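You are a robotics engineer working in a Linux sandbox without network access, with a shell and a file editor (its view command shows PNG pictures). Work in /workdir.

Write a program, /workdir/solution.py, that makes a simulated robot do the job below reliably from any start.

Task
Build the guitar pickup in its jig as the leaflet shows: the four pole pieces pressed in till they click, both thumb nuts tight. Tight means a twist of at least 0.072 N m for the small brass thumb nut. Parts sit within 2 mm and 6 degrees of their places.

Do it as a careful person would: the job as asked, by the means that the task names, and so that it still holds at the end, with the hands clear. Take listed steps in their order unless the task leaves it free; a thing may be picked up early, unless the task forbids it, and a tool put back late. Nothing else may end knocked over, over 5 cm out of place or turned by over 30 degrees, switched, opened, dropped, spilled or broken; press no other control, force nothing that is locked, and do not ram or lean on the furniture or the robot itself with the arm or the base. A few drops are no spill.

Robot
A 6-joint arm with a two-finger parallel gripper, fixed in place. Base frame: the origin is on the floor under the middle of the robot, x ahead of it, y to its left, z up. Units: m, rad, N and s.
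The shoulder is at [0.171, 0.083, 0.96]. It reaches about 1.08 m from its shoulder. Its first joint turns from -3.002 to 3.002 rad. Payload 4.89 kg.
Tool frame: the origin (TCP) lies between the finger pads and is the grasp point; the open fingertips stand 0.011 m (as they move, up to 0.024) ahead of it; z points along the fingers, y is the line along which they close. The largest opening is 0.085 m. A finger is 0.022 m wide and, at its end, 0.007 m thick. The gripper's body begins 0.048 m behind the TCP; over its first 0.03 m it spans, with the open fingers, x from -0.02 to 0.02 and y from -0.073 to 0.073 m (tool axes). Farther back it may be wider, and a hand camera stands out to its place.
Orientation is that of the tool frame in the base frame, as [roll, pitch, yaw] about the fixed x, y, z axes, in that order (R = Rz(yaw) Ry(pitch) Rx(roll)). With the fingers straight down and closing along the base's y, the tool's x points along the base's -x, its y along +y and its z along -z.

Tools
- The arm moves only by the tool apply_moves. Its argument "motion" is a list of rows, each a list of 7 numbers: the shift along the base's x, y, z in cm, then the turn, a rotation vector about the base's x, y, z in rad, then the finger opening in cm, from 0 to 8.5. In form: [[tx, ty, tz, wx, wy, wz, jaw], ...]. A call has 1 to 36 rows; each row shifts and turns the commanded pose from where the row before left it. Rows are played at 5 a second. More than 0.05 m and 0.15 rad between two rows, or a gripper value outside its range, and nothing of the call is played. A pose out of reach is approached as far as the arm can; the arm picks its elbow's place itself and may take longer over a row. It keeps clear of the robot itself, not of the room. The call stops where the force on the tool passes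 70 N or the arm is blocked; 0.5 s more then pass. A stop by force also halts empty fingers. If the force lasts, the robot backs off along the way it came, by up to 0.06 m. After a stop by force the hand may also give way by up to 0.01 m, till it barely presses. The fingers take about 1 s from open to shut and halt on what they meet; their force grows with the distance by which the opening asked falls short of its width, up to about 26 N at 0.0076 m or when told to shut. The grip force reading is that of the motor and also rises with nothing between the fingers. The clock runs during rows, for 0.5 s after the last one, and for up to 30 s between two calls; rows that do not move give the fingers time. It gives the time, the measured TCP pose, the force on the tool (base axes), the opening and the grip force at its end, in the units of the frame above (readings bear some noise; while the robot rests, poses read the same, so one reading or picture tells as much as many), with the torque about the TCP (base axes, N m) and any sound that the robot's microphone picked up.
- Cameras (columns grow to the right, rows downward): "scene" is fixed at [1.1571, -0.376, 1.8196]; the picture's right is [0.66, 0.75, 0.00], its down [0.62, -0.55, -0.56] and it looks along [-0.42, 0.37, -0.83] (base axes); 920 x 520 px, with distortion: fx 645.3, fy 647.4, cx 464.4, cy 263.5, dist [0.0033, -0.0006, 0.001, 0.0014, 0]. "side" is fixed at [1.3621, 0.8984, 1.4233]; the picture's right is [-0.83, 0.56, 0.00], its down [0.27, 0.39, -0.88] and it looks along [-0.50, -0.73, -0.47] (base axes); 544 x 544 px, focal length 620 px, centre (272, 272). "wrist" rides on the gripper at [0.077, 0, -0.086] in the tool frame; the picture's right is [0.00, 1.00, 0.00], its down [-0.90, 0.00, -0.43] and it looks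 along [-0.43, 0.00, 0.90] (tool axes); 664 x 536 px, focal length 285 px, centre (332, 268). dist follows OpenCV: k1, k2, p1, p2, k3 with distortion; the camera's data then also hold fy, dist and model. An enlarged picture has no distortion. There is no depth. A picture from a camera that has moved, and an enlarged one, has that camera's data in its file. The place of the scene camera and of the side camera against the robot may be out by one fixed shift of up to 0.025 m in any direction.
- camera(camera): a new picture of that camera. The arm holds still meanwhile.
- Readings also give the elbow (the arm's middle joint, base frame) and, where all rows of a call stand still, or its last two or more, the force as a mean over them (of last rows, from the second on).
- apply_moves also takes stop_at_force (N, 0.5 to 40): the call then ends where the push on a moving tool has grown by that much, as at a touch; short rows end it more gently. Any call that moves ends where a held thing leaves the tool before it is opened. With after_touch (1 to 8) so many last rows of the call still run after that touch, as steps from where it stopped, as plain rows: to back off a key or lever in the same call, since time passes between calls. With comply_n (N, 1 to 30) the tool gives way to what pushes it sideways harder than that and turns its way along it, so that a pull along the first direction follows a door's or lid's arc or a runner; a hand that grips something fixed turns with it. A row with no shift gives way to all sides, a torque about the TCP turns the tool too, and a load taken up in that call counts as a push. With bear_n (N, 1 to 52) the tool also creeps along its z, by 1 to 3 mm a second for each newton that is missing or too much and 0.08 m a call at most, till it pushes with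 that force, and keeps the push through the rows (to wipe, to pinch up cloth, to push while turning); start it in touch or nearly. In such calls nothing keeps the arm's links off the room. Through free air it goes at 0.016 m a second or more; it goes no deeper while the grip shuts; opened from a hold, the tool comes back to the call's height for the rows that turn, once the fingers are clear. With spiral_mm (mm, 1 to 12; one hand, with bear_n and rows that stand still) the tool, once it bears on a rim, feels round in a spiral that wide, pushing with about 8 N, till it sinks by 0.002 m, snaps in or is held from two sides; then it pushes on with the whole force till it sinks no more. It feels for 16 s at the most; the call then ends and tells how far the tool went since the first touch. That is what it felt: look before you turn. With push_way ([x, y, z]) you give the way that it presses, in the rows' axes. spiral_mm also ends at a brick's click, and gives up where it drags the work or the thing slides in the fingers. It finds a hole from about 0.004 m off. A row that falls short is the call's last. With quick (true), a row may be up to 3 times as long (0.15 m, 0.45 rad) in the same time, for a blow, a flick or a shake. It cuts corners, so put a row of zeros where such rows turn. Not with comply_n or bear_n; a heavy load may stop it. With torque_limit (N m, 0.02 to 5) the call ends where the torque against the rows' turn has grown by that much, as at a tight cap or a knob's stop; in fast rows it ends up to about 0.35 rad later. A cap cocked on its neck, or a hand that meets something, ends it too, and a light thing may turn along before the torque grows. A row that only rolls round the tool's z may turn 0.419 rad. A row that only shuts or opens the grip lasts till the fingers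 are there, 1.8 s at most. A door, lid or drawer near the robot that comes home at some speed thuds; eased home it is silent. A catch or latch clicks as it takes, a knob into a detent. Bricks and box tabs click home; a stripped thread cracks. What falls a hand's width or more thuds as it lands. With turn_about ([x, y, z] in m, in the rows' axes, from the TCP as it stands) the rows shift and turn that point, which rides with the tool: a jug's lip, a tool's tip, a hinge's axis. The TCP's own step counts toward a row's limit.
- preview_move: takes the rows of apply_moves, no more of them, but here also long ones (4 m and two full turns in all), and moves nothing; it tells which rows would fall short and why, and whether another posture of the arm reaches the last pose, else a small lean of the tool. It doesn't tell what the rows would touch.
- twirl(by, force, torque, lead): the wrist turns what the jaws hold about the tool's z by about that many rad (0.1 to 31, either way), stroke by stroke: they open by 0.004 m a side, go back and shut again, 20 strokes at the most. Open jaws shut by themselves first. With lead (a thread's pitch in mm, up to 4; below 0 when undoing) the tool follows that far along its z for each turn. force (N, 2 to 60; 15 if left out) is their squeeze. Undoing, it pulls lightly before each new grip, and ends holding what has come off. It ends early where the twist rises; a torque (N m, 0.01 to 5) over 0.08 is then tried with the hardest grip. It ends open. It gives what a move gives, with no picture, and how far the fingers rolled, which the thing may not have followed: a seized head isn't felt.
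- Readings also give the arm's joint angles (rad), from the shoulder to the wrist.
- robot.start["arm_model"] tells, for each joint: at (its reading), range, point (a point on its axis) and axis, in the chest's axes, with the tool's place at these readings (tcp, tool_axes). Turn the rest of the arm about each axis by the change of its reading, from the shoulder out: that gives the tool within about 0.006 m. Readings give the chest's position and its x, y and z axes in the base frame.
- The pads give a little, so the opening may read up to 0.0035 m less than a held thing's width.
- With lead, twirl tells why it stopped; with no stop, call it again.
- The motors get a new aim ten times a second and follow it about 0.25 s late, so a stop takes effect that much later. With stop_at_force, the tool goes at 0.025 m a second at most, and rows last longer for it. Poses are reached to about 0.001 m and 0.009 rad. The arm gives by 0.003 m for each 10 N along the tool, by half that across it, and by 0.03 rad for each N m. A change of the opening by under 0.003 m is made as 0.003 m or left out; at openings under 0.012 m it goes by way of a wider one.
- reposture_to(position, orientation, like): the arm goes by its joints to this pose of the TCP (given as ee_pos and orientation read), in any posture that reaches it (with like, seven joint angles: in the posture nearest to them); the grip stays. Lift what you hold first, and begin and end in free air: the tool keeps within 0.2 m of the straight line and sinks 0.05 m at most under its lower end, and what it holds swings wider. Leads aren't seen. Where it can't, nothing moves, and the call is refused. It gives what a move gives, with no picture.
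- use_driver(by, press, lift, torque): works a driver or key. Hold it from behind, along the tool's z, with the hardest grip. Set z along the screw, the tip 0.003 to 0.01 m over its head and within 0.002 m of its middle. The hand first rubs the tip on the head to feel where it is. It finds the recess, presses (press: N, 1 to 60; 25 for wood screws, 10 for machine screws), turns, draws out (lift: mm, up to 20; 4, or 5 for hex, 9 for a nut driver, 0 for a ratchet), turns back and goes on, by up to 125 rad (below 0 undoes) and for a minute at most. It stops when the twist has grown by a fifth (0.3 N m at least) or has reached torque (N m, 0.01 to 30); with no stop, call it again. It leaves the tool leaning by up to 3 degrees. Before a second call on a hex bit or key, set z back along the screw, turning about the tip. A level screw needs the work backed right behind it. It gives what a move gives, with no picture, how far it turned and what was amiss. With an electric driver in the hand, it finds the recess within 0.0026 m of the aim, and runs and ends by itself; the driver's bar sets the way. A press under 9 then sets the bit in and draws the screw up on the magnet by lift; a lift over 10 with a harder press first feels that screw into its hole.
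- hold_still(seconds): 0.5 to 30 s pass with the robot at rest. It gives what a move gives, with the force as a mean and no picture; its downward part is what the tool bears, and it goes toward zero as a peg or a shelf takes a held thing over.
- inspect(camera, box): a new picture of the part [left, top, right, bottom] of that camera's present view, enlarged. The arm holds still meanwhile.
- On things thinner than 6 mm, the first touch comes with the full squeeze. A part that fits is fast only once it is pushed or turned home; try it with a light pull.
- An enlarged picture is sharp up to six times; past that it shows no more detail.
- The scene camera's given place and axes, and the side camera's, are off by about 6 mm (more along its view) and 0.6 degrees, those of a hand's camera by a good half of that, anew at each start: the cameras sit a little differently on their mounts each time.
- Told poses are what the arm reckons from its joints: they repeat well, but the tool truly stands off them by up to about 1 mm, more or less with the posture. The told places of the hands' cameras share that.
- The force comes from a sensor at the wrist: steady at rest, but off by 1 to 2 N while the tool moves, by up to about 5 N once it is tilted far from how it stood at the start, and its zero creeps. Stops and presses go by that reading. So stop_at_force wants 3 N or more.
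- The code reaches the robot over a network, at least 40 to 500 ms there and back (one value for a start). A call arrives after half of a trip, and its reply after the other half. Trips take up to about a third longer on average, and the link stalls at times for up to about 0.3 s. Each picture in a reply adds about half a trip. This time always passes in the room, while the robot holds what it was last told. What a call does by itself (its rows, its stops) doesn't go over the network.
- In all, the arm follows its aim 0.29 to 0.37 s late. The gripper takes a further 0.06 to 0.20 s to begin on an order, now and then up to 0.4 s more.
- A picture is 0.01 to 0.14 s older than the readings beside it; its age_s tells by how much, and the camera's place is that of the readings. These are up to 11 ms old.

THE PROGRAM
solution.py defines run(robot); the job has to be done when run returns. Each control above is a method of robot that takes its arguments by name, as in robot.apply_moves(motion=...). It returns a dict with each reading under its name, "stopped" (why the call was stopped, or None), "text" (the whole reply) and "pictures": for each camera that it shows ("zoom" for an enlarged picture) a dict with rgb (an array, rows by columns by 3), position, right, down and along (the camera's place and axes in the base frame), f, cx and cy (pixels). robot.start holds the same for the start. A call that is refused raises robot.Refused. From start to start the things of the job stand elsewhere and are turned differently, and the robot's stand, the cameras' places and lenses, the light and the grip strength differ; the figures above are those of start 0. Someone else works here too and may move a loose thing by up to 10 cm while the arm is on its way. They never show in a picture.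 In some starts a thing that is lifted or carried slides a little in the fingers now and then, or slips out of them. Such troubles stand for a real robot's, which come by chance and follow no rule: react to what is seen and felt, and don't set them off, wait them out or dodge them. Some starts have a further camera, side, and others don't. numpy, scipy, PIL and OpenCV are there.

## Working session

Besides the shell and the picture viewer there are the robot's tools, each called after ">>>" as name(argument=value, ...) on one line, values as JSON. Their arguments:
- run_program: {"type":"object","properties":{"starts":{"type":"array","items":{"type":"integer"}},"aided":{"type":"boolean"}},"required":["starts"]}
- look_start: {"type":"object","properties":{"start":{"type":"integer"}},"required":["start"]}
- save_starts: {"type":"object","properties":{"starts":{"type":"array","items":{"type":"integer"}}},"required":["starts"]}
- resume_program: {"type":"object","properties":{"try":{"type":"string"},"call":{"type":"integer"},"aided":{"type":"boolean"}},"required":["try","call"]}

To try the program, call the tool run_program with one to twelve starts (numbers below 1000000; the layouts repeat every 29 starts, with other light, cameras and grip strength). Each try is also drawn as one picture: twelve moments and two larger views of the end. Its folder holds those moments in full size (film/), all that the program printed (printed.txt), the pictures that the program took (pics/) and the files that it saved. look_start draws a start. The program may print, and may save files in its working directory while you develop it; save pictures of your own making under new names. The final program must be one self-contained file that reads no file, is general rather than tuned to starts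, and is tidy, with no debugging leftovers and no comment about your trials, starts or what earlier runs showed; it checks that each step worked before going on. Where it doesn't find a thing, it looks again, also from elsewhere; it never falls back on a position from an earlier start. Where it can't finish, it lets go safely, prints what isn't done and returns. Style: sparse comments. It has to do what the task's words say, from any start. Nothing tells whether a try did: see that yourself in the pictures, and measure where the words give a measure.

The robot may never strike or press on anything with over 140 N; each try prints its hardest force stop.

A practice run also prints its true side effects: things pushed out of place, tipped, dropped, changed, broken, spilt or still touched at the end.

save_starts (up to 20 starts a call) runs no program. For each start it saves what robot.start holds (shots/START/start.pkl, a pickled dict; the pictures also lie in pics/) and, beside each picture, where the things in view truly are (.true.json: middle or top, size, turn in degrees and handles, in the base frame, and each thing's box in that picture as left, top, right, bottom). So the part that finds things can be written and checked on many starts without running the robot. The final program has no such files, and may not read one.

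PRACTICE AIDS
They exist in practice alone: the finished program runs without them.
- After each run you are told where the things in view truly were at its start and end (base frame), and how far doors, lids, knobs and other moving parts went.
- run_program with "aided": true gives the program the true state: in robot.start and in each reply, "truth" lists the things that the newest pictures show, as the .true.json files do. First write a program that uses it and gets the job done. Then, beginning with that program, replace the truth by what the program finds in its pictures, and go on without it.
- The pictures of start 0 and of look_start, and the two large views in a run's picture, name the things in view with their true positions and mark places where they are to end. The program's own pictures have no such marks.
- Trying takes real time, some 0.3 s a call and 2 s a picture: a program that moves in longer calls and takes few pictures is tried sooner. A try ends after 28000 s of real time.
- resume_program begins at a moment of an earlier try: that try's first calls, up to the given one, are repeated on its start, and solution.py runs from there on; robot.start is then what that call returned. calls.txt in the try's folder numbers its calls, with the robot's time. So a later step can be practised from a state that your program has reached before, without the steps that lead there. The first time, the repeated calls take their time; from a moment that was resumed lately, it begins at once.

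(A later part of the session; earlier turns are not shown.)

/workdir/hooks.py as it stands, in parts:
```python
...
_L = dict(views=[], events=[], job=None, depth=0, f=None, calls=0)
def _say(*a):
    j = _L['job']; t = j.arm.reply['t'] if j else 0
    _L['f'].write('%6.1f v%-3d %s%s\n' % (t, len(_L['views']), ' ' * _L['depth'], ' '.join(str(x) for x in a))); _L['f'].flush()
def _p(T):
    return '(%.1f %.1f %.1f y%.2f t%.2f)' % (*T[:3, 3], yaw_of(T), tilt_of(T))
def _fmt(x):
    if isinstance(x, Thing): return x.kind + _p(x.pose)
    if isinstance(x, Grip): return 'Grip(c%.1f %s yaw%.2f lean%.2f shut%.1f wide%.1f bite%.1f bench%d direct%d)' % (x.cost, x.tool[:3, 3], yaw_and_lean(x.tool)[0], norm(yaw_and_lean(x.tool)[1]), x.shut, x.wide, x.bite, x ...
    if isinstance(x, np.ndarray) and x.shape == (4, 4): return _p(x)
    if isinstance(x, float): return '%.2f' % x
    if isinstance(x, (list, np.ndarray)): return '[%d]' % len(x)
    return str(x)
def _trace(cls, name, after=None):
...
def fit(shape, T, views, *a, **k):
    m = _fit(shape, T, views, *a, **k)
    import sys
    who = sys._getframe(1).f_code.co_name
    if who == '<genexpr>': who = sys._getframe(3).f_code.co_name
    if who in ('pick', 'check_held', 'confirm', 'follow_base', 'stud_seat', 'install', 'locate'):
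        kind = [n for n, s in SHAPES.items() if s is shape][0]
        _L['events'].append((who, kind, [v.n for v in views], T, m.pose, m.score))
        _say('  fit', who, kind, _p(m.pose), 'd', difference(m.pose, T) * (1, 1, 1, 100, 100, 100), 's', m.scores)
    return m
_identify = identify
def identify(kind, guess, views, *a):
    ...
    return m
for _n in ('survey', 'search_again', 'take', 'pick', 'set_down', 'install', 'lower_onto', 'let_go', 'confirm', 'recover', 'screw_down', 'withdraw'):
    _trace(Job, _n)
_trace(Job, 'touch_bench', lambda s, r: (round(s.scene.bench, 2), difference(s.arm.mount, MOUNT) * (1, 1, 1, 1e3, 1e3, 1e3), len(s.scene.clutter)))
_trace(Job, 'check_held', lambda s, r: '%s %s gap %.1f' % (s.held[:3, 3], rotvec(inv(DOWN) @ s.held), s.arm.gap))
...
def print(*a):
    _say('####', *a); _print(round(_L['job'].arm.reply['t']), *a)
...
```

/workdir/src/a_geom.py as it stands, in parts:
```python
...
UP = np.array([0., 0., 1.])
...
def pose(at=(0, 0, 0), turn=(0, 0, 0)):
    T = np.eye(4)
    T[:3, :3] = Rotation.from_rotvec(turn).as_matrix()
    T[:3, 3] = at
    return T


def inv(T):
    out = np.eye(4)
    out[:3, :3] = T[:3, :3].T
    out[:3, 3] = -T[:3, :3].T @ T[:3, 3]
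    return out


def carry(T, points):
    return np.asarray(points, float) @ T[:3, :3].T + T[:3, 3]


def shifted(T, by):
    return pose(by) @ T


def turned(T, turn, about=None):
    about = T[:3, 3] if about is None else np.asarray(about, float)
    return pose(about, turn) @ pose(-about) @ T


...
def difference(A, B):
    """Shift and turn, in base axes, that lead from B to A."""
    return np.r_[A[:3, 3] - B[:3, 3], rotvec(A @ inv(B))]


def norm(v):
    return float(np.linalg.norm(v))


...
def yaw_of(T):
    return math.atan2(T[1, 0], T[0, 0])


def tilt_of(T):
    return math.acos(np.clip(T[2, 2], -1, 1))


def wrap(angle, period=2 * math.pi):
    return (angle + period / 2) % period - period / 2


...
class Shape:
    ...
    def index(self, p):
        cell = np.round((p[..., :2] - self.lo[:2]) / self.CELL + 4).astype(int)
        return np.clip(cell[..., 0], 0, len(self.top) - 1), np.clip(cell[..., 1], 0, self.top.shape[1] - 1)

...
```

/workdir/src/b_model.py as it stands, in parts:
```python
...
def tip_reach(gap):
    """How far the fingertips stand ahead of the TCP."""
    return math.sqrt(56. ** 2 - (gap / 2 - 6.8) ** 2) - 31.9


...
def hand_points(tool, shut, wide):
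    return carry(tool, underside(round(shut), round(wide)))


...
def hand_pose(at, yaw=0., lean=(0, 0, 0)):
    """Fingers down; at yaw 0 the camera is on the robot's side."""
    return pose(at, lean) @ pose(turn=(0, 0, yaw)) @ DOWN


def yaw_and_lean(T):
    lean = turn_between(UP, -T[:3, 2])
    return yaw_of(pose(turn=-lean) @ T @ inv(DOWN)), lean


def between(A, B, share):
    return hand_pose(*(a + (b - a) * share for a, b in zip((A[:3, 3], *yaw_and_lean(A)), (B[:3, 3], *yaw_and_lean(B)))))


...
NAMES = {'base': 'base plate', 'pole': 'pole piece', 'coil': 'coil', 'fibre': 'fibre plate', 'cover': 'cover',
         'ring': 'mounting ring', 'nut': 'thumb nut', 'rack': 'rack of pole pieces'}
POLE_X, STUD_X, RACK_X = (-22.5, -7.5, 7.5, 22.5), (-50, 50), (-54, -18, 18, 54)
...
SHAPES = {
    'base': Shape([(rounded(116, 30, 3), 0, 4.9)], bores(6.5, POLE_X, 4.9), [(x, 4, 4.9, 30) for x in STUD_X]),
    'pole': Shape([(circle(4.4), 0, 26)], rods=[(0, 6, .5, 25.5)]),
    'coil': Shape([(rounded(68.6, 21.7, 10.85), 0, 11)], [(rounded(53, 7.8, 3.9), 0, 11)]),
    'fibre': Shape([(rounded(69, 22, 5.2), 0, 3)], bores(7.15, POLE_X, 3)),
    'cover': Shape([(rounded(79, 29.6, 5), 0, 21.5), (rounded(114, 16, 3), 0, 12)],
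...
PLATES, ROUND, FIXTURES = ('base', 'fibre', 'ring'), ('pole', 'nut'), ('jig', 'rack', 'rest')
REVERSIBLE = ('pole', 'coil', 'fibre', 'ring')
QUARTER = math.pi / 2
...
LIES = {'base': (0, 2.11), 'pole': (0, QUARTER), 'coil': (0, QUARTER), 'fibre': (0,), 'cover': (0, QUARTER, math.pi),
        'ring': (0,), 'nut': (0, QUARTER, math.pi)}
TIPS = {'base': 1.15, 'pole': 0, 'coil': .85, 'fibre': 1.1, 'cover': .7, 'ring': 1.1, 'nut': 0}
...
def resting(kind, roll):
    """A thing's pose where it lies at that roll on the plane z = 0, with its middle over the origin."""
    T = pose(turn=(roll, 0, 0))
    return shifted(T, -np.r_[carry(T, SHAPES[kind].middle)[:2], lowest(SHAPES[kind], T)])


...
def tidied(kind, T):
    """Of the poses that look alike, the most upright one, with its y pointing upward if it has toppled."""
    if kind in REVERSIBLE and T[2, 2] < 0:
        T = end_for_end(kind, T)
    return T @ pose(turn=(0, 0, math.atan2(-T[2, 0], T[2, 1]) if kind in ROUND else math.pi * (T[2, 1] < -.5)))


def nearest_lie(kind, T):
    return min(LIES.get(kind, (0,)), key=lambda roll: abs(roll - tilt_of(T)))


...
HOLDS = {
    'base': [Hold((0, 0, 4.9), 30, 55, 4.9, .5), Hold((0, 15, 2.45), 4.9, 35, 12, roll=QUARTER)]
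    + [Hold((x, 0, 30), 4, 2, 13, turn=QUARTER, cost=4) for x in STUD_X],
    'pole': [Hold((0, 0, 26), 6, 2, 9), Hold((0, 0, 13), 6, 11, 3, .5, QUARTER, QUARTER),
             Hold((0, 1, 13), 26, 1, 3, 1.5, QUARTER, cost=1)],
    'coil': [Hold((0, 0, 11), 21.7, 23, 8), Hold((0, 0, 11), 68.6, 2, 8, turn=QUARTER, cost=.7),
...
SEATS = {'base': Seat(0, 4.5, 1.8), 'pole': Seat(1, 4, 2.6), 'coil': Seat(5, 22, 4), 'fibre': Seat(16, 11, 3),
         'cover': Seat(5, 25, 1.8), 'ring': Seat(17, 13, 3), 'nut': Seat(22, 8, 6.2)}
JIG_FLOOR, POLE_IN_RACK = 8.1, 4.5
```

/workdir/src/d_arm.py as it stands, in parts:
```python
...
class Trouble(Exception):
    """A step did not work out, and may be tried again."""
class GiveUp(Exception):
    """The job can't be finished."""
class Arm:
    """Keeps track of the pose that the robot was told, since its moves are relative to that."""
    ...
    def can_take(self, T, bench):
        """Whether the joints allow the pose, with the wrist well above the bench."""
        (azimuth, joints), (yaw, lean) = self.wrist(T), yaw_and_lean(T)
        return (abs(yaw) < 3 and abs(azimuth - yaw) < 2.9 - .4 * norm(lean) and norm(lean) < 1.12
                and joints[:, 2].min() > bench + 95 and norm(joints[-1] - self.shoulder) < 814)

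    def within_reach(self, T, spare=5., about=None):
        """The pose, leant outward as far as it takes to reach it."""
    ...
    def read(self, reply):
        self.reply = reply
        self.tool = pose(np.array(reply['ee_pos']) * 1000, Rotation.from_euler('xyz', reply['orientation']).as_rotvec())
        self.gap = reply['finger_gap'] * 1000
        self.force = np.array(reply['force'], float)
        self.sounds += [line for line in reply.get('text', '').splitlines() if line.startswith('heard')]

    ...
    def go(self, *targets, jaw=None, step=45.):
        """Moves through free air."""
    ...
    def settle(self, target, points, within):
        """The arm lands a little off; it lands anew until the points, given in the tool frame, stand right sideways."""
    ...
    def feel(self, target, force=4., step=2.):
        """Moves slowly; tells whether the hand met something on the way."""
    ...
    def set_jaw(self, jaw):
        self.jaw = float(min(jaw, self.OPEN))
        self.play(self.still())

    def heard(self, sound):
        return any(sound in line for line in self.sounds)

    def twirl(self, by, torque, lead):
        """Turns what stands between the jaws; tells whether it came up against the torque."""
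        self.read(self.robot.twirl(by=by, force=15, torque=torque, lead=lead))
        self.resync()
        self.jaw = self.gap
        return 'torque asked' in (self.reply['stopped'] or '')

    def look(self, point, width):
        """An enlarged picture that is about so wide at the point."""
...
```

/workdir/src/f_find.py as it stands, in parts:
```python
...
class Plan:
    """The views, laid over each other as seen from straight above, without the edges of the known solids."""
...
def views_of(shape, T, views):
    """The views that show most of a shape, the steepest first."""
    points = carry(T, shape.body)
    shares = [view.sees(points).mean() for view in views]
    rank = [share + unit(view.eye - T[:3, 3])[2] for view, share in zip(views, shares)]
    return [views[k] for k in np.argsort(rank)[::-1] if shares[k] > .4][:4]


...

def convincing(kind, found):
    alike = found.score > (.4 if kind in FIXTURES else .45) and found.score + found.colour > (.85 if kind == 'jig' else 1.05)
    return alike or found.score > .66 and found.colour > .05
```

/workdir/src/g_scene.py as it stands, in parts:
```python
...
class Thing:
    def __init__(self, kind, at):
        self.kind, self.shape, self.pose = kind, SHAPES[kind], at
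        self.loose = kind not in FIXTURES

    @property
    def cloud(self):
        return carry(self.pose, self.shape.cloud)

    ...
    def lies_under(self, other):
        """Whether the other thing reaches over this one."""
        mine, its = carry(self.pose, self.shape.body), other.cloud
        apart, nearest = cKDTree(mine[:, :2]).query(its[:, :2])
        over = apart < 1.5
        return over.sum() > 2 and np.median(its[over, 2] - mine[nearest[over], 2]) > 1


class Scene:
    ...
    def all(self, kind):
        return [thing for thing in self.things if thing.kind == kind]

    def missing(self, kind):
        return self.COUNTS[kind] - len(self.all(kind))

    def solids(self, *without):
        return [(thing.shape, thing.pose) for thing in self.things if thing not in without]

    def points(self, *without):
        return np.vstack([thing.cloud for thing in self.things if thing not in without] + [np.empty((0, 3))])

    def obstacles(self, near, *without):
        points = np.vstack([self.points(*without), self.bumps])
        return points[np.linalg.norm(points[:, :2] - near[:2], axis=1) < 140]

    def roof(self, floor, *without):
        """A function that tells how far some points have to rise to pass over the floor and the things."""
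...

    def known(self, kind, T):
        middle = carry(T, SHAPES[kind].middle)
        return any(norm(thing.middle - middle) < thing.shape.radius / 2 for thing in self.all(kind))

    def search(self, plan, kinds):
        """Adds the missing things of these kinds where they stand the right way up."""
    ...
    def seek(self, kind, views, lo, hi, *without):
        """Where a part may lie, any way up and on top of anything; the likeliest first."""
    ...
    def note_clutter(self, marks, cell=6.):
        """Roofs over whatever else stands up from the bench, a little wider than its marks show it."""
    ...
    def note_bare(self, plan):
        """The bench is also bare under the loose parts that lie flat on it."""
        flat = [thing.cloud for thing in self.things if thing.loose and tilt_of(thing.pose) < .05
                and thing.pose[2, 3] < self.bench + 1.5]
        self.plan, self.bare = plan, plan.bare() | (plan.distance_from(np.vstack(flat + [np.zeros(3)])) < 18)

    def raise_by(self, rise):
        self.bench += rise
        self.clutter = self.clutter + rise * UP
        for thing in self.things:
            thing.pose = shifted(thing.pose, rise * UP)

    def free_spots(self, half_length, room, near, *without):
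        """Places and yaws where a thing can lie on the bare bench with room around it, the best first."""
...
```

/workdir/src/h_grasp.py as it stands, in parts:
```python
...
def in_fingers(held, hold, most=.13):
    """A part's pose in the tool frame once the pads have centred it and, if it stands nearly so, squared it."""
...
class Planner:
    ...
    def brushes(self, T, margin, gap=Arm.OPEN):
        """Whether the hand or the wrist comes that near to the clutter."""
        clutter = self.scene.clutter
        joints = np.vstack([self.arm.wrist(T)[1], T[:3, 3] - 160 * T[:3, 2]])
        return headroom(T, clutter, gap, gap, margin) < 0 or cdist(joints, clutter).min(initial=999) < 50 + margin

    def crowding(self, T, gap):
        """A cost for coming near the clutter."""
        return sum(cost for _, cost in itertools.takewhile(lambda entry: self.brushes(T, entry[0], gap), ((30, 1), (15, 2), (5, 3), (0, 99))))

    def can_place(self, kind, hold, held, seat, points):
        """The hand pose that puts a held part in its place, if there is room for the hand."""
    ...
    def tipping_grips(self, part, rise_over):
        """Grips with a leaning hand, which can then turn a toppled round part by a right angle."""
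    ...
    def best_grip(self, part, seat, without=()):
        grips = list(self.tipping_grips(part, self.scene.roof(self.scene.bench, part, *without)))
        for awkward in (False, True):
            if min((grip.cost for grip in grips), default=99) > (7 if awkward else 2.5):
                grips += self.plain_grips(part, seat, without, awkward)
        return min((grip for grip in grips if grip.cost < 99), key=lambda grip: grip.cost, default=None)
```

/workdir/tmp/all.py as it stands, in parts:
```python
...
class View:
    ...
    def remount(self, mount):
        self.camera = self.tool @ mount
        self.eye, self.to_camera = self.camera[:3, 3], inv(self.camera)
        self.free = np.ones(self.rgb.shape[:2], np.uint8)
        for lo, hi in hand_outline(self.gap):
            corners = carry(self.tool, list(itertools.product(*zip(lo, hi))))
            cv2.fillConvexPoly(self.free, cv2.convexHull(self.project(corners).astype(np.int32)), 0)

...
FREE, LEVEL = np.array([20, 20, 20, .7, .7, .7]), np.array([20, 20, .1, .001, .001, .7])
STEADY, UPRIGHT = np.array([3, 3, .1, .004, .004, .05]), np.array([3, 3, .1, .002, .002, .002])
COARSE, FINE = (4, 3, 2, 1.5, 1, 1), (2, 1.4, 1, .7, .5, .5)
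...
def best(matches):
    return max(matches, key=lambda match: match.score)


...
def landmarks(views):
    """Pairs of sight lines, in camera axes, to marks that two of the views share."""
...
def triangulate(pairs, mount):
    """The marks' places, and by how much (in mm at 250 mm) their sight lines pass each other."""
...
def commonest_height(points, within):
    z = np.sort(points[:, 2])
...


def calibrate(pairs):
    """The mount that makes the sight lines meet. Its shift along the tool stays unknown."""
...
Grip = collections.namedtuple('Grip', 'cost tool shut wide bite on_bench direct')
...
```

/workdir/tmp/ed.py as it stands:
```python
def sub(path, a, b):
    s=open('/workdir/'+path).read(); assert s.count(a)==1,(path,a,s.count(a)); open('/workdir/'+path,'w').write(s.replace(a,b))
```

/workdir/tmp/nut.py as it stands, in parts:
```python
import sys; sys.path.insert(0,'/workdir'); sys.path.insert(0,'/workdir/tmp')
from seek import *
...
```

```bash
cd /workdir && cat > src/i_look.py <<'E'


# ---------------------------------------------------------------- getting about and looking

class Looker(Planner):
    SURVEY = 1195.

    def __init__(self, robot):
        super().__init__(robot)
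        self.part = self.hold = self.held = self.jig = self.lost_at = None
        self.phantoms, self.searches = [], 0

    def route(self, start, end):
        """The poses to pass, raised to where the hand and its load clear what lies between them, and their nearness to clutter."""
        arm, scene = self.arm, self.scene
        rise_over = scene.roof(scene.bench + (18 if self.part else 38), self.part)
        outline = hand_points(np.eye(4), min(arm.gap, arm.jaw), max(arm.gap, arm.jaw))
        if self.part:
            outline = np.vstack([outline, carry(self.held, self.part.shape.cloud)])

        def passed(stops):
            for A, B in zip(stops, stops[1:]):
                change = difference(B, A)
                yield from (between(A, B, share) for share in np.linspace(0, 1, 2 + int(norm(change[:2]) / 8 + norm(change[3:]) * 12)))

        ways = [[start, end]]
        if self.jig:
            hub = [hand_pose((*self.jig.pose[:2, 3] - (55, 20), T[2, 3]), np.clip(yaw_and_lean(T)[0], -2.3, 2.3)) for T in (start, end)]
            ways.append([start, *hub, end])
        tried = []
        for stops in ways:
            level = max(T[2, 3] + rise_over(carry(T, outline)) for T in passed(stops)) + 8
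            stops = [arm.within_reach(shifted(T, UP * max(level - T[2, 3], 0))) for T in stops]
            nearness = [self.crowding(T, arm.jaw) for T in passed(stops)]
            tried.append((max(nearness), stops))
            if max(nearness) <= max(nearness[0], nearness[-1], 1):
                break
        return min(tried, key=lambda entry: entry[0])[1]

    def travel(self, target, jaw=None):
        """Goes up, across and down; past clutter it turns over the jig first."""
        arm = self.arm
        before, arm.jaw = arm.jaw, arm.jaw if jaw is None else float(jaw)
        first, *stops = self.route(arm.aim, target)
        if norm(first[:3, 3] - arm.aim[:3, 3]) > 1:
            jaw, arm.jaw = arm.jaw, before
            arm.go(first, step=15)
        for stop in stops:
            arm.go(stop, jaw=jaw, step=45 if not self.part else 12 if self.part.kind in ROUND else 20)
        if norm(stops[-1][:3, 3] - target[:3, 3]) > 1:
            arm.go(target, step=15)

    def close_views(self, point, width, yaw, rise=80.):
        """Two pictures from close by, with the camera along the yaw where there is room."""
        arm, rise_over, options = self.arm, self.scene.roof(self.scene.bench), []
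        for turn, back in itertools.product(wrap(yaw, math.pi / 6) + np.arange(-4, 5) * math.pi / 6, (0, 30, 60)):
            poses = [arm.within_reach(hand_pose(point + rise * UP, turn) @ pose((back, side, 0))) for side in (26, -26)]
            cost = (abs(wrap(turn - yaw, math.pi)) + .1 * abs(turn - .3) + back / 100 + 9 * (abs(turn) > 2.3)
                    + sum(3 * norm(yaw_and_lean(T)[1]) + 2 * self.crowding(T, Arm.OPEN) for T in poses))
            options.append((cost, poses))
        A, B = sorted(min(options, key=lambda option: option[0])[1], key=lambda T: norm(T[:3, 3] - arm.aim[:3, 3]))
        lift = UP * max(0, *(rise_over(hand_points(between(A, B, k / 4), Arm.OPEN, Arm.OPEN)) + 8 for k in range(5)))
        self.travel(arm.within_reach(shifted(A, lift)), Arm.OPEN)
        if arm.gap < Arm.OPEN - 1:
            arm.set_jaw(Arm.OPEN)
        first = arm.look(point, width)
        arm.go(arm.within_reach(shifted(B, lift)))
        return [first, arm.look(point, width)]

    def high_views(self, stations, width):
        """Pictures from high above; a station is where the hand stands and what it looks at."""
        arm, views = self.arm, []
        for (x, y), point in stations:
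            if arm.aim[2, 3] < self.SURVEY - 50:
                self.travel(hand_pose((*self.jig.pose[:2, 3] - (110, 20), self.SURVEY - 120)))
                arm.go(arm.within_reach(shifted(arm.aim, 120 * UP)))
            arm.go(arm.within_reach(hand_pose((x, y, self.SURVEY))), jaw=Arm.OPEN)
            views.append(arm.look(point, width))
        return views

    def tiles(self, shift=(0, 0)):
        x, y, _ = self.jig.pose[:3, 3] + (*shift, 0)
        return self.high_views([((min(x - back, 760), y + side), (x - 35, y + side * .9, self.scene.bench))
                                for back, side in ((110, 190), (190, 60), (100, -70), (180, -200))], 440)

    def work_area(self):
        return self.jig.pose[:2, 3] + (-250, -370), self.jig.pose[:2, 3] + (190, 330)

    def gauge(self, views):
        """Sets the camera's mount and the bench's height from the marks that the views share; returns these."""
        pairs = landmarks(views)
        self.arm.mount = calibrate(pairs)
        for view in views:
            view.remount(self.arm.mount)
        marks, misses = triangulate(pairs, self.arm.mount)
        marks = marks[abs(misses) < .4]
        self.scene.bench = commonest_height(marks, 1.5)
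        return marks

    def find_jig(self):
        scene, views = self.scene, []
        self.arm.go(hand_pose((*self.arm.tool[:2, 3], self.SURVEY)))
        for ahead, width in ((0, 640), (-70, 520), (50, 520)):
            views += self.high_views([((x + ahead, y), (790 + ahead, y, self.SURVEY - 335)) for x, y in
                                      zip(itertools.cycle((690, 730)), np.linspace(-240, 400, 6) + ahead)], width)
            self.gauge(views)
            scene.search(Plan(views[-6:], scene.bench, (580, -330), (1060, 370)), ['jig'])
            if scene.things:
                self.jig = scene.things.pop()
                return views
        raise GiveUp('the jig was not found')

    def survey(self):
        arm, scene = self.arm, self.scene
        views = self.find_jig()
        tiles, close = self.tiles(), []
        middle = self.jig.pose[:3, 3] - (55, 0, 0)
        arm.go(hand_pose((min(middle[0], 740), middle[1], self.SURVEY - 35)))
        for yaw, height in ((0, 150), (-1.5, 130), (1.5, 130)):
            arm.go(arm.within_reach(hand_pose(middle + (20, 0, height), yaw)))
            close.append(arm.look(middle - 10 * np.array([math.cos(yaw), math.sin(yaw), 0]), 330))
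        marks = self.gauge(views + tiles + close)
        self.take_stock(tiles)
        for shift in SHIFTS:
            if scene.missing('jig') or scene.missing('rack'):
                self.take_stock(self.tiles(shift))
        if scene.missing('jig') or scene.missing('rack'):
            raise GiveUp('the jig and the rack were not found')
        self.jig, rack = scene.all('jig')[0], scene.all('rack')[0]
        scene.things += [Thing('pole', rack.pose @ pose((x, 0, POLE_IN_RACK)), racked=True) for x in RACK_X]
        scene.note_clutter(marks)
        self.touch_bench()
        for view in tiles + close:
            view.remount(arm.mount)
        scene.first_views, scene.first_points = tiles + close, scene.points(*(t for t in scene.things if not t.loose))

    def touch_bench(self):
        """Pictures can't tell how far along the fingers the camera sits; two like touches of the bench do."""
        arm, scene = self.arm, self.scene
        touches = []
        for spot in scene.free_spots(0, 22, self.jig.pose[:3, 3] - (55, 0, 0)):
            if len(touches) < 5 and all(norm(spot[:2, 3] - touch[:2]) > 15 for touch in touches):
                tips = hand_pose(spot[:3, 3] + tip_reach(0) * UP, .8)
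                self.travel(arm.within_reach(shifted(tips, 55 * UP)), 0)
                arm.set_jaw(0)
                met = arm.feel(shifted(tips, -25 * UP), step=4)
                touches.append(arm.tool[:3, 3] - tips[2, 3] * UP)
                alike = [touch[2] for touch in touches if abs(touch[2] - touches[-1][2]) < 1.2]
                if met and len(alike) > 1:
                    scene.raise_by(np.mean(alike))
                    arm.mount = shifted(arm.mount, -np.mean(alike) * UP)
                    return
        raise GiveUp('the bench was not felt')

    def take_stock(self, views):
        """Forgets the loose parts that the views don't bear out, and adds the things that they show."""
        scene = self.scene
        plan = Plan(views, scene.bench, *self.work_area())
        for part in [thing for thing in scene.things if thing.loose and thing.kind != 'pole']:
            found = match_near(part.kind, part.pose, views, scene.bench, scene.solids(part))
            if views_of(part.shape, part.pose, views) and not convincing(part.kind, found, part.fallen):
                scene.things.remove(part)
        scene.search(plan, [kind for kind in Scene.COUNTS if kind != 'pole'])
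        if scene.plan is None:
            scene.note_bare(plan)

    def forget(self, part):
        self.scene.things.remove(part)
        self.lost_at = part.middle

    def search_again(self, kind, seat):
        """Looks for a lost part around where it was last, then over the whole bench, each time from other places."""
        scene = self.scene
        self.searches += 1
        if self.searches > len(SHIFTS) + 1:
            raise GiveUp(f'the {NAMES[kind]} was not found')
        if self.lost_at is None:
            views, area = self.tiles(SHIFTS[self.searches % len(SHIFTS)]), self.work_area()
            self.take_stock(views)
        else:
            point, self.lost_at = np.r_[self.lost_at[:2], scene.bench + 10], None
            views = [view for yaw in (.3, .3 + QUARTER) for view in self.close_views(point, 330, yaw, 130)]
            area = point[:2] - 115, point[:2] + 115
        if scene.missing(kind):
            candidates = scene.seek(kind, views, *area) + [match_near(kind, seat, views, scene.bench, scene.solids())]
            for found in sorted(candidates, key=lambda found: -self.merit(kind, found))[:3]:
                if scene.missing(kind) and self.merit(kind, found) > .45 and not scene.known(kind, found.pose):
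                    scene.things.append(Thing(kind, found.pose, fallen=True))
                    if self.locate(scene.things[-1], True):
                        self.searches, self.lost_at = 0, None
                        return
                    self.phantoms.append(self.lost_at)
                    self.lost_at = None

    def merit(self, kind, found):
        """How likely a match is the real thing; less so where one has proved false."""
        middle = carry(found.pose, SHAPES[kind].middle)
        return found.score + found.colour / 2 - .2 * sum(norm(middle - phantom) < 8 for phantom in self.phantoms)

    def locate(self, part, any_way_up=False):
        """Measures a loose part from close by, and forgets it if it isn't there."""
        scene, kind, middle = self.scene, part.kind, part.middle
        yaw = QUARTER if part.racked else .3 if kind in ROUND else yaw_of(part.pose)
        views = self.close_views(middle, 2.2 * part.shape.radius + 45, yaw, 62 if kind == 'pole' else 80)
        if part.racked:
            found = fit(part.shape, part.pose, views, FINE, UPRIGHT, scene.solids(part))
            there = found.score > .3
        else:
            found = match_near(kind, part.pose, views, scene.bench, scene.solids(part))
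            if any_way_up or not convincing(kind, found):
                reach = part.shape.radius + 15
                others = scene.seek(kind, views, middle[:2] - reach, middle[:2] + reach, part)
                found = max([found] + others, key=lambda found: self.merit(kind, found))
            there = convincing(kind, found, part.fallen) and not scene.known(kind, found.pose, part)
        if there:
            part.pose = found.pose
        else:
            self.forget(part)
        return there


SHIFTS = ((0, 0), (-40, 60), (50, -60), (-50, -110), (40, 110))
E
cat > src/j_hand.py <<'E'


# ---------------------------------------------------------------- taking and putting down

class Handler(Looker):
    def pick(self, part, grip):
        arm, scene = self.arm, self.scene
        rise_over = scene.roof(scene.bench)
        starts = [shifted(grip.tool, -back * grip.way) for back in (38, 50, 65, 80)]
        start = next((T for T in starts if rise_over(hand_points(T, grip.wide, grip.wide)) < -2), starts[-1])
        self.travel(arm.within_reach(start), grip.wide)
        if abs(arm.gap - grip.wide) > 1:
            arm.set_jaw(grip.wide)
        arm.go(shifted(grip.tool, -grip.stretch * grip.way), step=10)
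        view = arm.look(part.middle, 2.2 * part.shape.radius + 30)
        spinning = part.kind in ROUND and nearest_lie(part.kind, part.pose) != QUARTER
        match = fit(part.shape, grip.pose, [view], FINE, UPRIGHT if spinning else STEADY, scene.solids(part))
        if match.score < .25 or norm(match.pose[:3, 3] - grip.pose[:3, 3]) > 2.5:
            raise Trouble(f'the {NAMES[part.kind]} has moved')
        target, part.pose = match.pose @ inv(grip.pose) @ grip.tool, match.pose
        if arm.feel(shifted(target, 1.5 * grip.on_bench * grip.way)):
            if (target[:3, 3] - arm.tool[:3, 3]) @ grip.way > grip.spare:
                pads = itertools.product((-8, 0, 8), (-grip.wide / 2 - 3, grip.wide / 2 + 3), [tip_reach(grip.wide)])
                scene.bumps = np.vstack([scene.bumps, carry(arm.tool, list(pads))])
                raise Trouble(f'a finger met something beside the {NAMES[part.kind]}')
            arm.go(shifted(arm.aim, -.5 * grip.way))
        arm.set_jaw(0)
        if not max(grip.hold.width - 4, 1.2) < arm.gap < grip.shut + 4:
            arm.set_jaw(grip.wide)
            self.phantoms.append(part.middle)
            part.racked, part.fallen = False, True
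            raise Trouble(f'the fingers missed the {NAMES[part.kind]}')
        self.part, self.hold, self.held = part, grip.hold, in_fingers(inv(arm.tool) @ part.pose, grip.hold)
        part.racked = False
        scene.bumps = scene.bumps[np.linalg.norm(scene.bumps - part.middle, axis=1) > part.shape.radius + 15]
        arm.go(arm.within_reach(shifted(arm.aim, 14 * UP)), step=4)
        self.check_held()

    def holds_part(self):
        return self.part is not None and self.arm.gap > max(self.hold.width - 4, 1.2)

    def check_held(self):
        """Measures how the part sits in the fingers."""
        arm, part = self.arm, self.part
        if not self.holds_part():
            raise Trouble('the part slipped out of the fingers')
        view = arm.look(carry(arm.tool @ self.held, part.shape.middle), 2.4 * part.shape.radius + 25)
        leeway = np.array((3, .3, .1, .002, .002, .002) if part.kind in ROUND else (3, .5, 1.5, .05, .2, .05))
        match = fit(part.shape, view.tool @ self.held, [view], FINE + (.4, .4), leeway, axes=view.tool[:3, :3])
        if match.score < .55 and part.kind not in ROUND:
            starts = [turned(shifted(held, (x, 0, 0)), (0, pitch, 0)) for held in (self.held, in_fingers(self.held, self.hold, 1))
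                      for x, pitch in itertools.product((0, 4, -4, 8, -8), (0, .15, -.15, .3, -.3))]
            match = best([match] + [fit(part.shape, view.tool @ T, [view], COARSE + FINE, leeway * (2, 2, 2, 4, 2, 2),
                                        axes=view.tool[:3, :3]) for T in starts])
        self.held, part.pose = inv(view.tool) @ match.pose, match.pose

    def let_go(self):
        arm, part = self.arm, self.part
        part.pose, self.part = arm.tool @ self.held, None
        arm.set_jaw(arm.gap + 6)
        arm.go(arm.within_reach(arm.aim @ pose((0, 0, -22))), step=6)

    def ways_to_lie(self):
        """How the held part can be let go on the bench, the right way up first: its pose then, and once it has settled."""
        kind, gap = self.part.kind, self.arm.gap
        for lie in LIES[kind]:
            alike = {lie, -lie} | ({math.pi - lie, lie - math.pi} if kind in REVERSIBLE else set())
            options = []
            for roll, more in itertools.product(alike, set(np.linspace(-1, 1, 23) * TIPS[kind])):
                T = resting(kind, roll + more)
                tool = T @ inv(self.held)
                sunk = max(.5 - hand_points(tool, gap, gap + 6)[:, 2].min(), 0)
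                if tool[2, 2] < -math.cos(1.1) and sunk < (3.5 if kind in ROUND else 14):
                    options.append((carry(T, self.part.shape.body)[:, 2].mean() + sunk, shifted(T, sunk * UP), resting(kind, roll)))
            if options:
                yield min(options, key=lambda option: option[0])[1:]

    def where_to_lay(self):
        """The hand's pose over a free piece of the bench, and the held part's pose once it lies there."""
        arm, scene, part = self.arm, self.scene, self.part
        rise_over = scene.roof(scene.bench, part)
        half_width = part.shape.hi[1]
        room = 36 if part.kind in ROUND else half_width + 16
        for released, settled in self.ways_to_lie():
            spots = scene.free_spots(part.shape.hi[0] - half_width, room, part.middle, part)
            for spot, turn in itertools.product(itertools.islice(spots, 1500), (0, math.pi)):
                spot = spot @ pose(turn=(0, 0, turn))
                tool, laid = spot @ released @ inv(self.held), Thing(part.kind, tidied(part.kind, spot @ settled))
                if (norm(spot[:2, 3] - part.middle[:2]) > 20 and abs(yaw_and_lean(tool)[0]) < 2.3
                        and all(arm.can_take(T, scene.bench) for T in (tool, shifted(tool, 40 * UP), hand_pose(spot[:3, 3] + 70 * UP)))
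                        and rise_over(hand_points(tool, arm.gap, arm.gap + 6)) < .5 and not self.brushes(tool, 30)
                        and (part.kind not in ROUND or tilt_of(laid.pose) < .1 or any(self.tipping_grips(laid, rise_over)))):
                    return tool, laid.pose
        raise GiveUp(f'there is no room to put the {NAMES[part.kind]} down')

    def set_down(self):
        """Lays the held part on the bench, as nearly the right way up as the hand can turn it."""
        arm, scene, part = self.arm, self.scene, self.part
        for within in (2.5, 4, 15):
            tool, settled = self.where_to_lay()
            self.travel(shifted(tool, 20 * UP))
            arm.go(shifted(tool, 10 * UP), step=5)
            arm.feel(shifted(tool, -6 * UP), step=1.5)
            part.pose = arm.tool @ self.held
            if arm.tool[2, 3] - tool[2, 3] < within:
                self.let_go()
                part.pose, part.fallen = settled, True
                return
            scene.bumps = np.vstack([scene.bumps, part.cloud[::10]])
        raise Trouble(f'the {NAMES[part.kind]} did not come down on the bench')

    def take(self, part, seat=None, depth=0):
        """Picks a part up, after putting aside what lies on it or leaves the fingers no room."""
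        scene = self.scene
        if not self.locate(part):
            raise Trouble(f'the {NAMES[part.kind]} is no longer where it was')
        others = [thing for thing in scene.things if thing.loose and thing is not part and not thing.racked
                  and norm(thing.middle - part.middle) < thing.shape.radius + part.shape.radius + 15]
        in_way = [thing for thing in others if part.lies_under(thing) and not thing.lies_under(part)]
        grip = None if in_way else self.best_grip(part, seat)
        if not in_way and (grip is None or grip.cost > 7):
            freed = [(self.best_grip(part, seat, [thing]), thing) for thing in others if not thing.lies_under(part)]
            in_way = [thing for other, thing in freed if other and (grip is None or other.cost < grip.cost - 2)]
        if in_way and depth < 3:
            self.take(in_way[0], None, depth + 1)
            self.set_down()
            return self.take(part, seat, depth + 1)
        if grip is None:
            scene.bumps = scene.bumps[:0]
            raise Trouble(f'there is no room to grip the {NAMES[part.kind]}')
        self.pick(part, grip)
E
cat > src/k_job.py <<'E'


# ---------------------------------------------------------------- the job

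STEPS = ([('base', 0)] + [('pole', x) for x in POLE_X] + [(kind, 0) for kind in ('coil', 'fibre', 'cover', 'ring')]
         + [('nut', x) for x in STUD_X])
NUDGES = ((0, 0), (0, 0), (.6, 0), (-.6, 0), (0, .6), (0, -.6), (1.2, 0), (-1.2, 0), (0, 1.2), (0, -1.2))
TIGHT, PITCH = .12, .7


def sits(part, seat, sideways=2., height=1.5):
    """Whether a part lies in its place, or no more than that height over it."""
    miss = part.middle - carry(seat, part.shape.middle)
    askew = 0 if part.kind in ROUND else wrap(yaw_of(part.pose) - yaw_of(seat), math.pi)
    return (norm(miss[:2]) < sideways and -2 < miss[2] < height and abs(askew) < .1
            and tilt_of(part.pose) < (.2 if part.kind in ROUND else .06))


class Job(Handler):
    def __init__(self, robot):
        super().__init__(robot)
        self.stack = []

    def seat_of(self, kind, x):
        foot = self.stack[0].pose if self.stack else self.jig.pose @ pose((0, 0, JIG_FLOOR))
        return foot @ pose((x, 0, SEATS[kind].height))

    def stack_views(self, x=0., width=170):
        return self.close_views(carry(self.jig.pose, (x, 0, 20)), width, yaw_of(self.jig.pose), 46)

    def follow_base(self, views):
        """The base plate has some play in the jig; it is measured by itself or by what hides it."""
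        top = ([part for part in self.stack if part.kind in ('base', 'cover', 'ring')] or [self.jig])[-1]
        match = fit(top.shape, top.pose, views, FINE, LEVEL / 4, self.scene.solids(top))
        if match.score > .25:
            top.pose = match.pose
        if self.stack:
            self.stack[0].pose = pose((*top.pose[:2, 3], self.stack[0].pose[2, 3]), (0, 0, yaw_of(top.pose)))

    def stud_seat(self, x):
        seat = self.seat_of('nut', x)
        match = fit(SHAPES['stud'], seat, self.stack_views(x, 70), FINE[1:], UPRIGHT / 3)
        return match.pose if match.score > .3 and norm(match.pose[:3, 3] - seat[:3, 3]) < 1.5 else seat

    def next_part(self, kind, seat):
        """The loose part of a kind that lies nearest to the seat."""
        scene = self.scene
        if self.lost_at is not None and scene.missing(kind):
            self.search_again(kind, seat)
        while not any(thing.loose for thing in scene.all(kind)):
            self.search_again(kind, seat)
        self.searches = 0
        return min((thing for thing in scene.all(kind) if thing.loose), key=lambda part: norm(part.middle - seat[:3, 3]))

    def clear_seat(self, part, seat):
        """Puts aside the loose things that lie where the part or the fingers have to go."""
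        for thing in [thing for thing in self.scene.things if thing.loose and thing is not part]:
            if (abs(carry(inv(seat), thing.cloud)[:, :2]) < part.shape.hi[:2] + (3, 8)).all(1).any():
                self.take(thing)
                self.set_down()

    def placing(self, seat):
        part = self.part
        return self.can_place(part.kind, self.hold, self.held, seat, self.scene.obstacles(seat[:3, 3], part))

    def fetch(self, part, seat):
        """Takes a part so that it can go into its place, laying it down and turning it over as often as that takes."""
        for _ in range(5):
            self.take(part, seat)
            if self.placing(seat) is not None:
                return
            self.set_down()
        raise Trouble(f'no grip serves to fit the {NAMES[part.kind]}')

    def lower_onto(self, seat):
        """Lowers the held part into its place, feeling about where it stands on the rim."""
        arm, part = self.arm, self.part
        guide = SEATS[part.kind]
        self.travel(shifted(self.placing(seat), UP * (guide.rim + 8)))
        for nudge in NUDGES:
            self.check_held()
            goal = self.placing(seat)
            if goal is None:
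                raise Trouble(f'the {NAMES[part.kind]} sits badly in the fingers')
            goal = shifted(goal, seat[:3, :2] @ nudge)
            hover = shifted(goal, UP * (guide.rim + 2.5))
            arm.settle(hover, carry(self.held, [(x, 0, 0) for x in (part.shape.lo[0], part.shape.hi[0])]), .3)
            arm.feel(shifted(arm.aim, -UP * (guide.rim + 4)), 4 if part.kind in ROUND else 5)
            if arm.tool[2, 3] - goal[2, 3] < guide.slack:
                return
            arm.go(shifted(arm.aim, UP * (hover[2, 3] + 3 - arm.aim[2, 3])), step=6)
        raise Trouble(f'the {NAMES[part.kind]} did not go in')

    def press_home(self, seat):
        """Presses a pole piece till it clicks: in the grip, then with the shut fingertips."""
        arm = self.arm
        for force in (15, 20):
            if not arm.heard('snap'):
                arm.feel(shifted(arm.aim, -12 * UP), force, 1.5)
        self.let_go()
        if not arm.heard('snap'):
            top = hand_pose(carry(seat, (0, 0, SHAPES['pole'].hi[2] + tip_reach(0))), wrap(yaw_of(seat), math.pi))
            self.travel(arm.within_reach(shifted(top, 10 * UP)), 0)
            arm.set_jaw(0)
            arm.feel(shifted(top, -25 * UP), 40, 1.5)
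            arm.go(shifted(top, 12 * UP), step=6)
        if not arm.heard('snap'):
            raise Trouble('the pole piece did not click')

    def screw_down(self, part, seat):
        """Turns a nut until it is tight, centring the hand on the stud now and then."""
        arm, hold = self.arm, HOLDS['nut'][0]
        lowest_grip = hand_pose(carry(seat @ hold.frame, (0, 0, tip_reach(hold.width) - hold.depth)), 1.2)
        height = part.pose[2, 3] - seat[2, 3]
        self.travel(shifted(lowest_grip, 20 * UP), hold.width + 10)
        arm.set_jaw(hold.width + 10)
        for _ in range(8):
            arm.settle(shifted(lowest_grip, UP * np.clip(height - 1.5, 0, 3)), [(0, 0, 20)], .4)
            stop = arm.twirl(12, TIGHT, PITCH)
            height -= 12 * PITCH / 2 / math.pi
            if 'torque asked' in stop or 'on nothing' in stop:
                break
        arm.go(shifted(arm.aim, 20 * UP), step=6)
        if 'torque asked' not in stop:
            self.forget(part)
            raise Trouble('the thumb nut did not come tight')

    def confirm(self, part, seat, x):
        """Looks whether a part sits in its place; returns the views."""
        views = self.stack_views(x, 100 if part.kind == 'nut' else 170)
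        starts = (seat, part.pose, shifted(part.pose, seat[:3, 3] - part.pose[:3, 3]))
        match = best(fit(part.shape, T, views, COARSE + FINE, FREE / 4, self.scene.solids(part)) for T in starts)
        part.pose = tidied(part.kind, match.pose)
        if match.score < .3 or not sits(part, seat):
            self.forget(part)
            raise Trouble(f'the {NAMES[part.kind]} is not in its place')
        return views

    def install(self, kind, x, again):
        seat, views = self.seat_of(kind, x), None
        part = self.next_part(kind, seat)
        if kind == 'pole':
            there = self.arm.heard('snap')
        else:
            there = again and sits(part, seat, height=SEATS[kind].slack if kind == 'nut' else 1.5)
        if not there:
            self.clear_seat(part, seat)
            if kind == 'base' or again:
                self.follow_base(self.stack_views(0, 200))
            seat = self.stud_seat(x) if kind == 'nut' else self.seat_of(kind, x)
            self.fetch(part, seat)
            self.lower_onto(seat)
            if kind == 'pole':
                self.press_home(seat)
            else:
                self.let_go()
        if kind == 'nut':
            self.screw_down(part, seat)
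        if kind == 'nut' or kind != 'pole' and not there:
            views = self.confirm(part, seat, x)
        miss = part.middle - carry(seat, part.shape.middle)
        part.pose, part.loose = shifted(seat, (*miss[:2] * (kind != 'pole'), 0)), False
        self.stack.append(part)
        if kind != 'nut':
            self.follow_base(views or self.stack_views())

    def recover(self):
        """Gets the hand empty and clear."""
        arm = self.arm
        if self.part:
            self.part.pose = arm.tool @ self.held
        if self.holds_part():
            arm.go(arm.within_reach(shifted(arm.aim, 14 * UP)), step=4)
            self.check_held()
            return self.set_down()
        if self.part:
            self.forget(self.part)
            self.part = None
        arm.go(arm.within_reach(arm.aim @ pose((0, 0, -25))), step=6)

    def persist(self, kind, x):
        """Does a step, beginning it anew after each trouble."""
        done, self.arm.sounds, self.phantoms = len(self.stack), [], []
        for attempt in range(10):
            try:
                if attempt:
                    self.recover()
                if attempt in (3, 6):
                    self.take_stock(self.tiles())
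                if len(self.stack) == done:
                    self.install(kind, x, attempt > 0)
                return
            except Trouble as trouble:
                print('Trying again:', trouble)
        raise GiveUp(f'the {NAMES[kind]} could not be fitted')

    def withdraw(self):
        try:
            if self.part:
                self.recover()
        except (Trouble, GiveUp):
            self.part = None
            self.arm.set_jaw(self.arm.gap + 8)
        if self.jig:
            self.travel(hand_pose((*self.jig.pose[:2, 3] - (130, 60), self.scene.bench + 200)), Arm.OPEN)


def run(robot):
    job = Job(robot)
    try:
        job.survey()
        for kind, x in STEPS:
            job.persist(kind, x)
        print('The pickup is built.')
    except (Trouble, GiveUp, robot.Refused) as reason:
        print(f'Stopped: {reason}. Not fitted:', ', '.join(NAMES[kind] for kind, _ in STEPS[len(job.stack):]))
    try:
        job.withdraw()
    except (Trouble, robot.Refused) as reason:
        print('The arm could not withdraw:', reason)
E
python - <<'E'
import sys; sys.path.insert(0,'/workdir/tmp')
from ed import sub
sub('src/d_arm.py','''        """Turns what stands between the jaws; tells whether it came up against the torque."""''','''        """Turns what stands between the jaws; tells why it stopped."""''')
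sub('src/d_arm.py','''        return 'torque asked' in (self.reply['stopped'] or '')''','''        return self.reply['stopped'] or \'\'''')
sub('src/g_scene.py','''    def __init__(self, kind, at):
        self.kind, self.shape, self.pose = kind, SHAPES[kind], at
        self.loose = kind not in FIXTURES
''','''    def __init__(self, kind, at, racked=False, fallen=False):
        self.kind, self.shape, self.pose = kind, SHAPES[kind], at
        self.loose, self.racked, self.fallen = kind not in FIXTURES, racked, fallen
''')
sub('src/g_scene.py','''    def known(self, kind, T):
        middle = carry(T, SHAPES[kind].middle)
        return any(norm(thing.middle - middle) < thing.shape.radius / 2 for thing in self.all(kind))''','''    def known(self, kind, T, *without):
        middle = carry(T, SHAPES[kind].middle)
        return any(norm(thing.middle - middle) < thing.shape.radius / 2 for thing in self.all(kind) if thing not in without)''')
sub('src/f_find.py','''def convincing(kind, found):
    alike = found.score > (.4 if kind in FIXTURES else .45) and found.score + found.colour > (.85 if kind == 'jig' else 1.05)
''','''def convincing(kind, found, fallen=False):
    score = found.score + .13 * fallen
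    alike = score > (.4 if kind in FIXTURES else .45) and score + found.colour > (.85 if kind == 'jig' else 1.05)
''')
s=open('hooks.py').read()
a=s.index('_identify = identify'); b=s.index("for _n in ('survey'")
s=s[:a]+'''_match_near = match_near
def match_near(kind, guess, views, *a):
    m = _match_near(kind, guess, views, *a)
    import sys
    who = sys._getframe(1).f_code.co_name
    if who in ('locate', 'search_again'):
        _L['events'].append((who, kind, [v.n for v in views], guess, m.pose, m.score))
        _say('  near', kind, _p(m.pose), 's%.2f c%.2f' % (m.score, m.colour))
    return m
_seek = Scene.seek
def _seek2(self, kind, views, *a):
    t = time.process_time(); R = _seek(self, kind, views, *a)
    _L['events'].append(('seek', kind, [v.n for v in views], R[0].pose, R[0].pose, R[0].score))
    _say('  seek', kind, '%ds' % (time.process_time() - t), ' | '.join('%s s%.2f c%.2f' % (_p(m.pose), m.score, m.colour) for m in R[:3]))
    return R
Scene.seek = _seek2
'''+s[b:]
s=s.replace("""'Grip(c%.1f %s yaw%.2f lean%.2f shut%.1f wide%.1f bite%.1f bench%d direct%d)' % (x.cost, x.tool[:3, 3], yaw_and_lean(x.tool)[0], norm(yaw_and_lean(x.tool)[1]), x.shut, x.wide, x.bite, x.on_bench, x.direct)""",
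"""'Grip(c%.1f %s yaw%.2f lean%.2f shut%.1f wide%.1f spare%.1f bench%d)' % (x.cost, x.tool[:3, 3], yaw_and_lean(x.tool)[0], norm(yaw_and_lean(x.tool)[1]), x.shut, x.wide, x.spare, x.on_bench)""")
s=s.replace("'stud_seat', 'install', 'locate'):","'stud_seat', 'locate'):")
s=s.replace("'screw_down', 'withdraw'):","'screw_down', 'withdraw', 'take_stock', 'press_home'):")
s=s.replace("_trace(Job, 'touch_bench'","_trace(Job, 'locate', lambda s, r, p, *a: '%d %s' % (r, _fmt(p)))\n_trace(Job, 'touch_bench'")
open('hooks.py','w').write(s)
E
python build.py hooks.py; cat tmp/det.py; cat x_topple.py | head -60
```

```text
import sys; sys.path.insert(0,'/workdir')
from lib import *
import time
M=pickle.load(open('tmp/mounts.pkl','rb')); GT=pickle.load(open('tmp/gt.pkl','rb'))
for s in map(int,sys.argv[1:]):
    D=pickle.load(open(f'runs/010_start{s}/log.pkl','rb')); t0=time.time()
    J=[g[1] for g in GT[s] if g[0]=='jig'][0][:3,3]
    W=[unpack(p) for t,p in D['log'] if t=='wide']
    pairs=landmarks(W); m=calibrate(pairs); P,miss=triangulate(pairs,m); b=commonest_height(P[abs(miss)<.6],2.5)
    for v in W: v.remount(m)
    sc=Scene(); sc.bench=b; sc.search(Plan(W,b,(600,-330),(1060,370)),['jig'])
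    print(s,'rough',round(b,1),len(P),[t.pose[:3,3]-J for t in sc.things],round(time.time()-t0)); t0=time.time()
    V=[unpack(p) for t,p in D['log']]
    pairs=landmarks(V); m=calibrate(pairs); P,miss=triangulate(pairs,m); b=commonest_height(P[abs(miss)<.4],1.2)
    for v in V: v.remount(m)
    sc=Scene(); sc.bench=b; pl=Plan(V[3:7],b,J+(-250,-370,0),J+(190,330,0)); sc.search(pl,list(Scene.COUNTS)[:-1]); sc.note_bare(pl); sc.note_clutter(P[abs(miss)<.4]); sc.raise_by(860-b)
    G=[(n,T) for n,T,_ in GT[s]]+[('rest',pose(J+(a,b,0))) for a,b in ((-45,-165),(-125,-165),(-125,165))]
    print('   ',round(b,1),' '.join('%s %.1f'%(t.kind,min(norm(carry(t.pose,(0,0,3))-carry(T,(0,0,3)))+30*norm(t.pose[:3,2]-T[:3,2]) for n,T in G if n==t.kind)) for t in sc.things),len(sc.clutter),round(time.time()-t0))
    pl=sc.plan; pts=np.dstack([pl.grid,np.full(pl.grid.shape[:2],b)]); sh=pl.layer(0)[2]
    im=sum(v.sample(v.rgb,v.project(pts))*w[...,None] for v,w in zip(pl.views,sh)).astype(np.uint8)[...,::-1].copy()
    im[~sc.bare]//=2; im[pl.cells(sc.points())]=(0,255,0); im[pl.cells(sc.clutter)]=(0,0,255)
    g=P[(abs(miss)<.4)&(P[:,2]>b+35)]; im[pl.cells(g)]=(255,0,255)
    for T in (next(sc.free_spots(35,22,J)),next(sc.free_spots(42,31,J))): im[pl.cells(carry(T,np.outer(np.arange(-35,35),(1,0,0))))]=(255,0,0)
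    cv2.imwrite(f'tmp/plan{s}.png',im)
    pickle.dump(dict(things=[(t.kind,t.pose) for t in sc.things],clutter=sc.clutter,bare=sc.bare,grid=pl.grid),open(f'tmp/scene{s}.pkl','wb'))

def _run(robot):
    job = Job(robot); arm, scene = job.arm, job.scene
    job.survey(); spots = []
    rng = np.random.default_rng(int(robot.start['pictures']['wrist']['rgb'].sum()))
    J = job.jig.pose[:3, 3]
    def drop(part, at, h, turn=(0, 0, 0), yaw=None):
        T = hand_pose(at, yaw_and_lean(arm.aim)[0] if yaw is None else yaw) @ pose(turn=turn)
        T = shifted(T, np.r_[at[:2] - carry(T @ job.held, part.shape.middle)[:2], 0])
        T = shifted(T, UP * (scene.bench + h - (T[2, 3] - job.overhang(T))))
        if h > 10: job.travel(T)
        else: job.travel(shifted(T, 20 * UP)); arm.feel(T)
        arm.set_jaw(arm.gap + 12); arm.play(arm.still(4)); job.part = None; scene.things.remove(part)
        arm.go(arm.within_reach(arm.aim @ pose((0, 0, -30))))
        scene.bumps = np.vstack([scene.bumps, carry(pose(at), circle(30) @ np.eye(2, 3))])
    small = True
    if small:
        job.persist('base', 0)
        todo = [('pole', s) for s in (.95, .78, .55, .3)]
    else:
        todo = [('base', 1.3), ('cover', 1.1), ('coil', 1.2), ('nut', 0), ('pole', .5)]
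    for kind, q in todo:
        try:
            part = job.next_part(kind); src = part.middle; job.take(part)
            if kind == 'pole': drop(part, src + (J + (0, rng.uniform(-20, 20), 0) - src) * q, 26, (rng.uniform(-.2, .2), rng.uniform(.15, .3), 0), rng.uniform(-1.5, 1.5))
            elif kind == 'nut': drop(part, J + (-20 + 70 * q, -110 + 100 * q, 0), 14, (0, .6 + .3 * q, 0), 1.5)
            else:
                for spot in [x for o in ((-100, -200, 0), (0, -150, 0), (60, 0, 0), (0, 120, 0)) for x in scene.free_spots(part.shape.hi[0] - 10, 20, J + o, part)]:
                    yaw = wrap(yaw_of(spot), math.pi)
                    ok = [sg for sg in (1, -1) for T in [hand_pose(spot[:3, 3], yaw) @ pose(turn=(sg * q, 0, 0))] if abs(yaw) < .1 and arm.spare_reach(shifted(T, 80 * UP)) > 30 and (T[:3, 3] - 242 * T[:3, 2])[1] < J[1] + 100]
                    if ok: break
                drop(part, spot[:3, 3], 1.5, (ok[0] * q, 0, 0), yaw)
        except Exception as e:
            print(kind, e); job.part = None
    job.travel(arm.within_reach(hand_pose(J + (-55, 0, 150))), 85)
    middle = J - (55, 0, 0); print('ring', len(_L['views']))
    for yaw, height in ((0, 150), (-1.5, 130), (1.5, 130)):
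        arm.go(arm.within_reach(hand_pose(middle + (20, 0, height), yaw)))
        arm.look(middle - 10 * np.array([math.cos(yaw), math.sin(yaw), 0]), 330)
    job.tiles()
    r = robot.inspect(camera='scene', box=[0, 0, 920, 520])
    for c in r['truth']:
        if any(w in c['name'] for w in ('pole piece', 'nut', 'studded', 'cream', 'copper')) and c['tilt'] > 25:
            print(c['name'][-10:], len(_L['views']), c['centre'], c['yaw'], c['tilt'], c['size'])
            job.close_views(np.array(c['centre']) * 1000, 70 if 'pole' in c['name'] or 'nut' in c['name'] else 180, .3)
```

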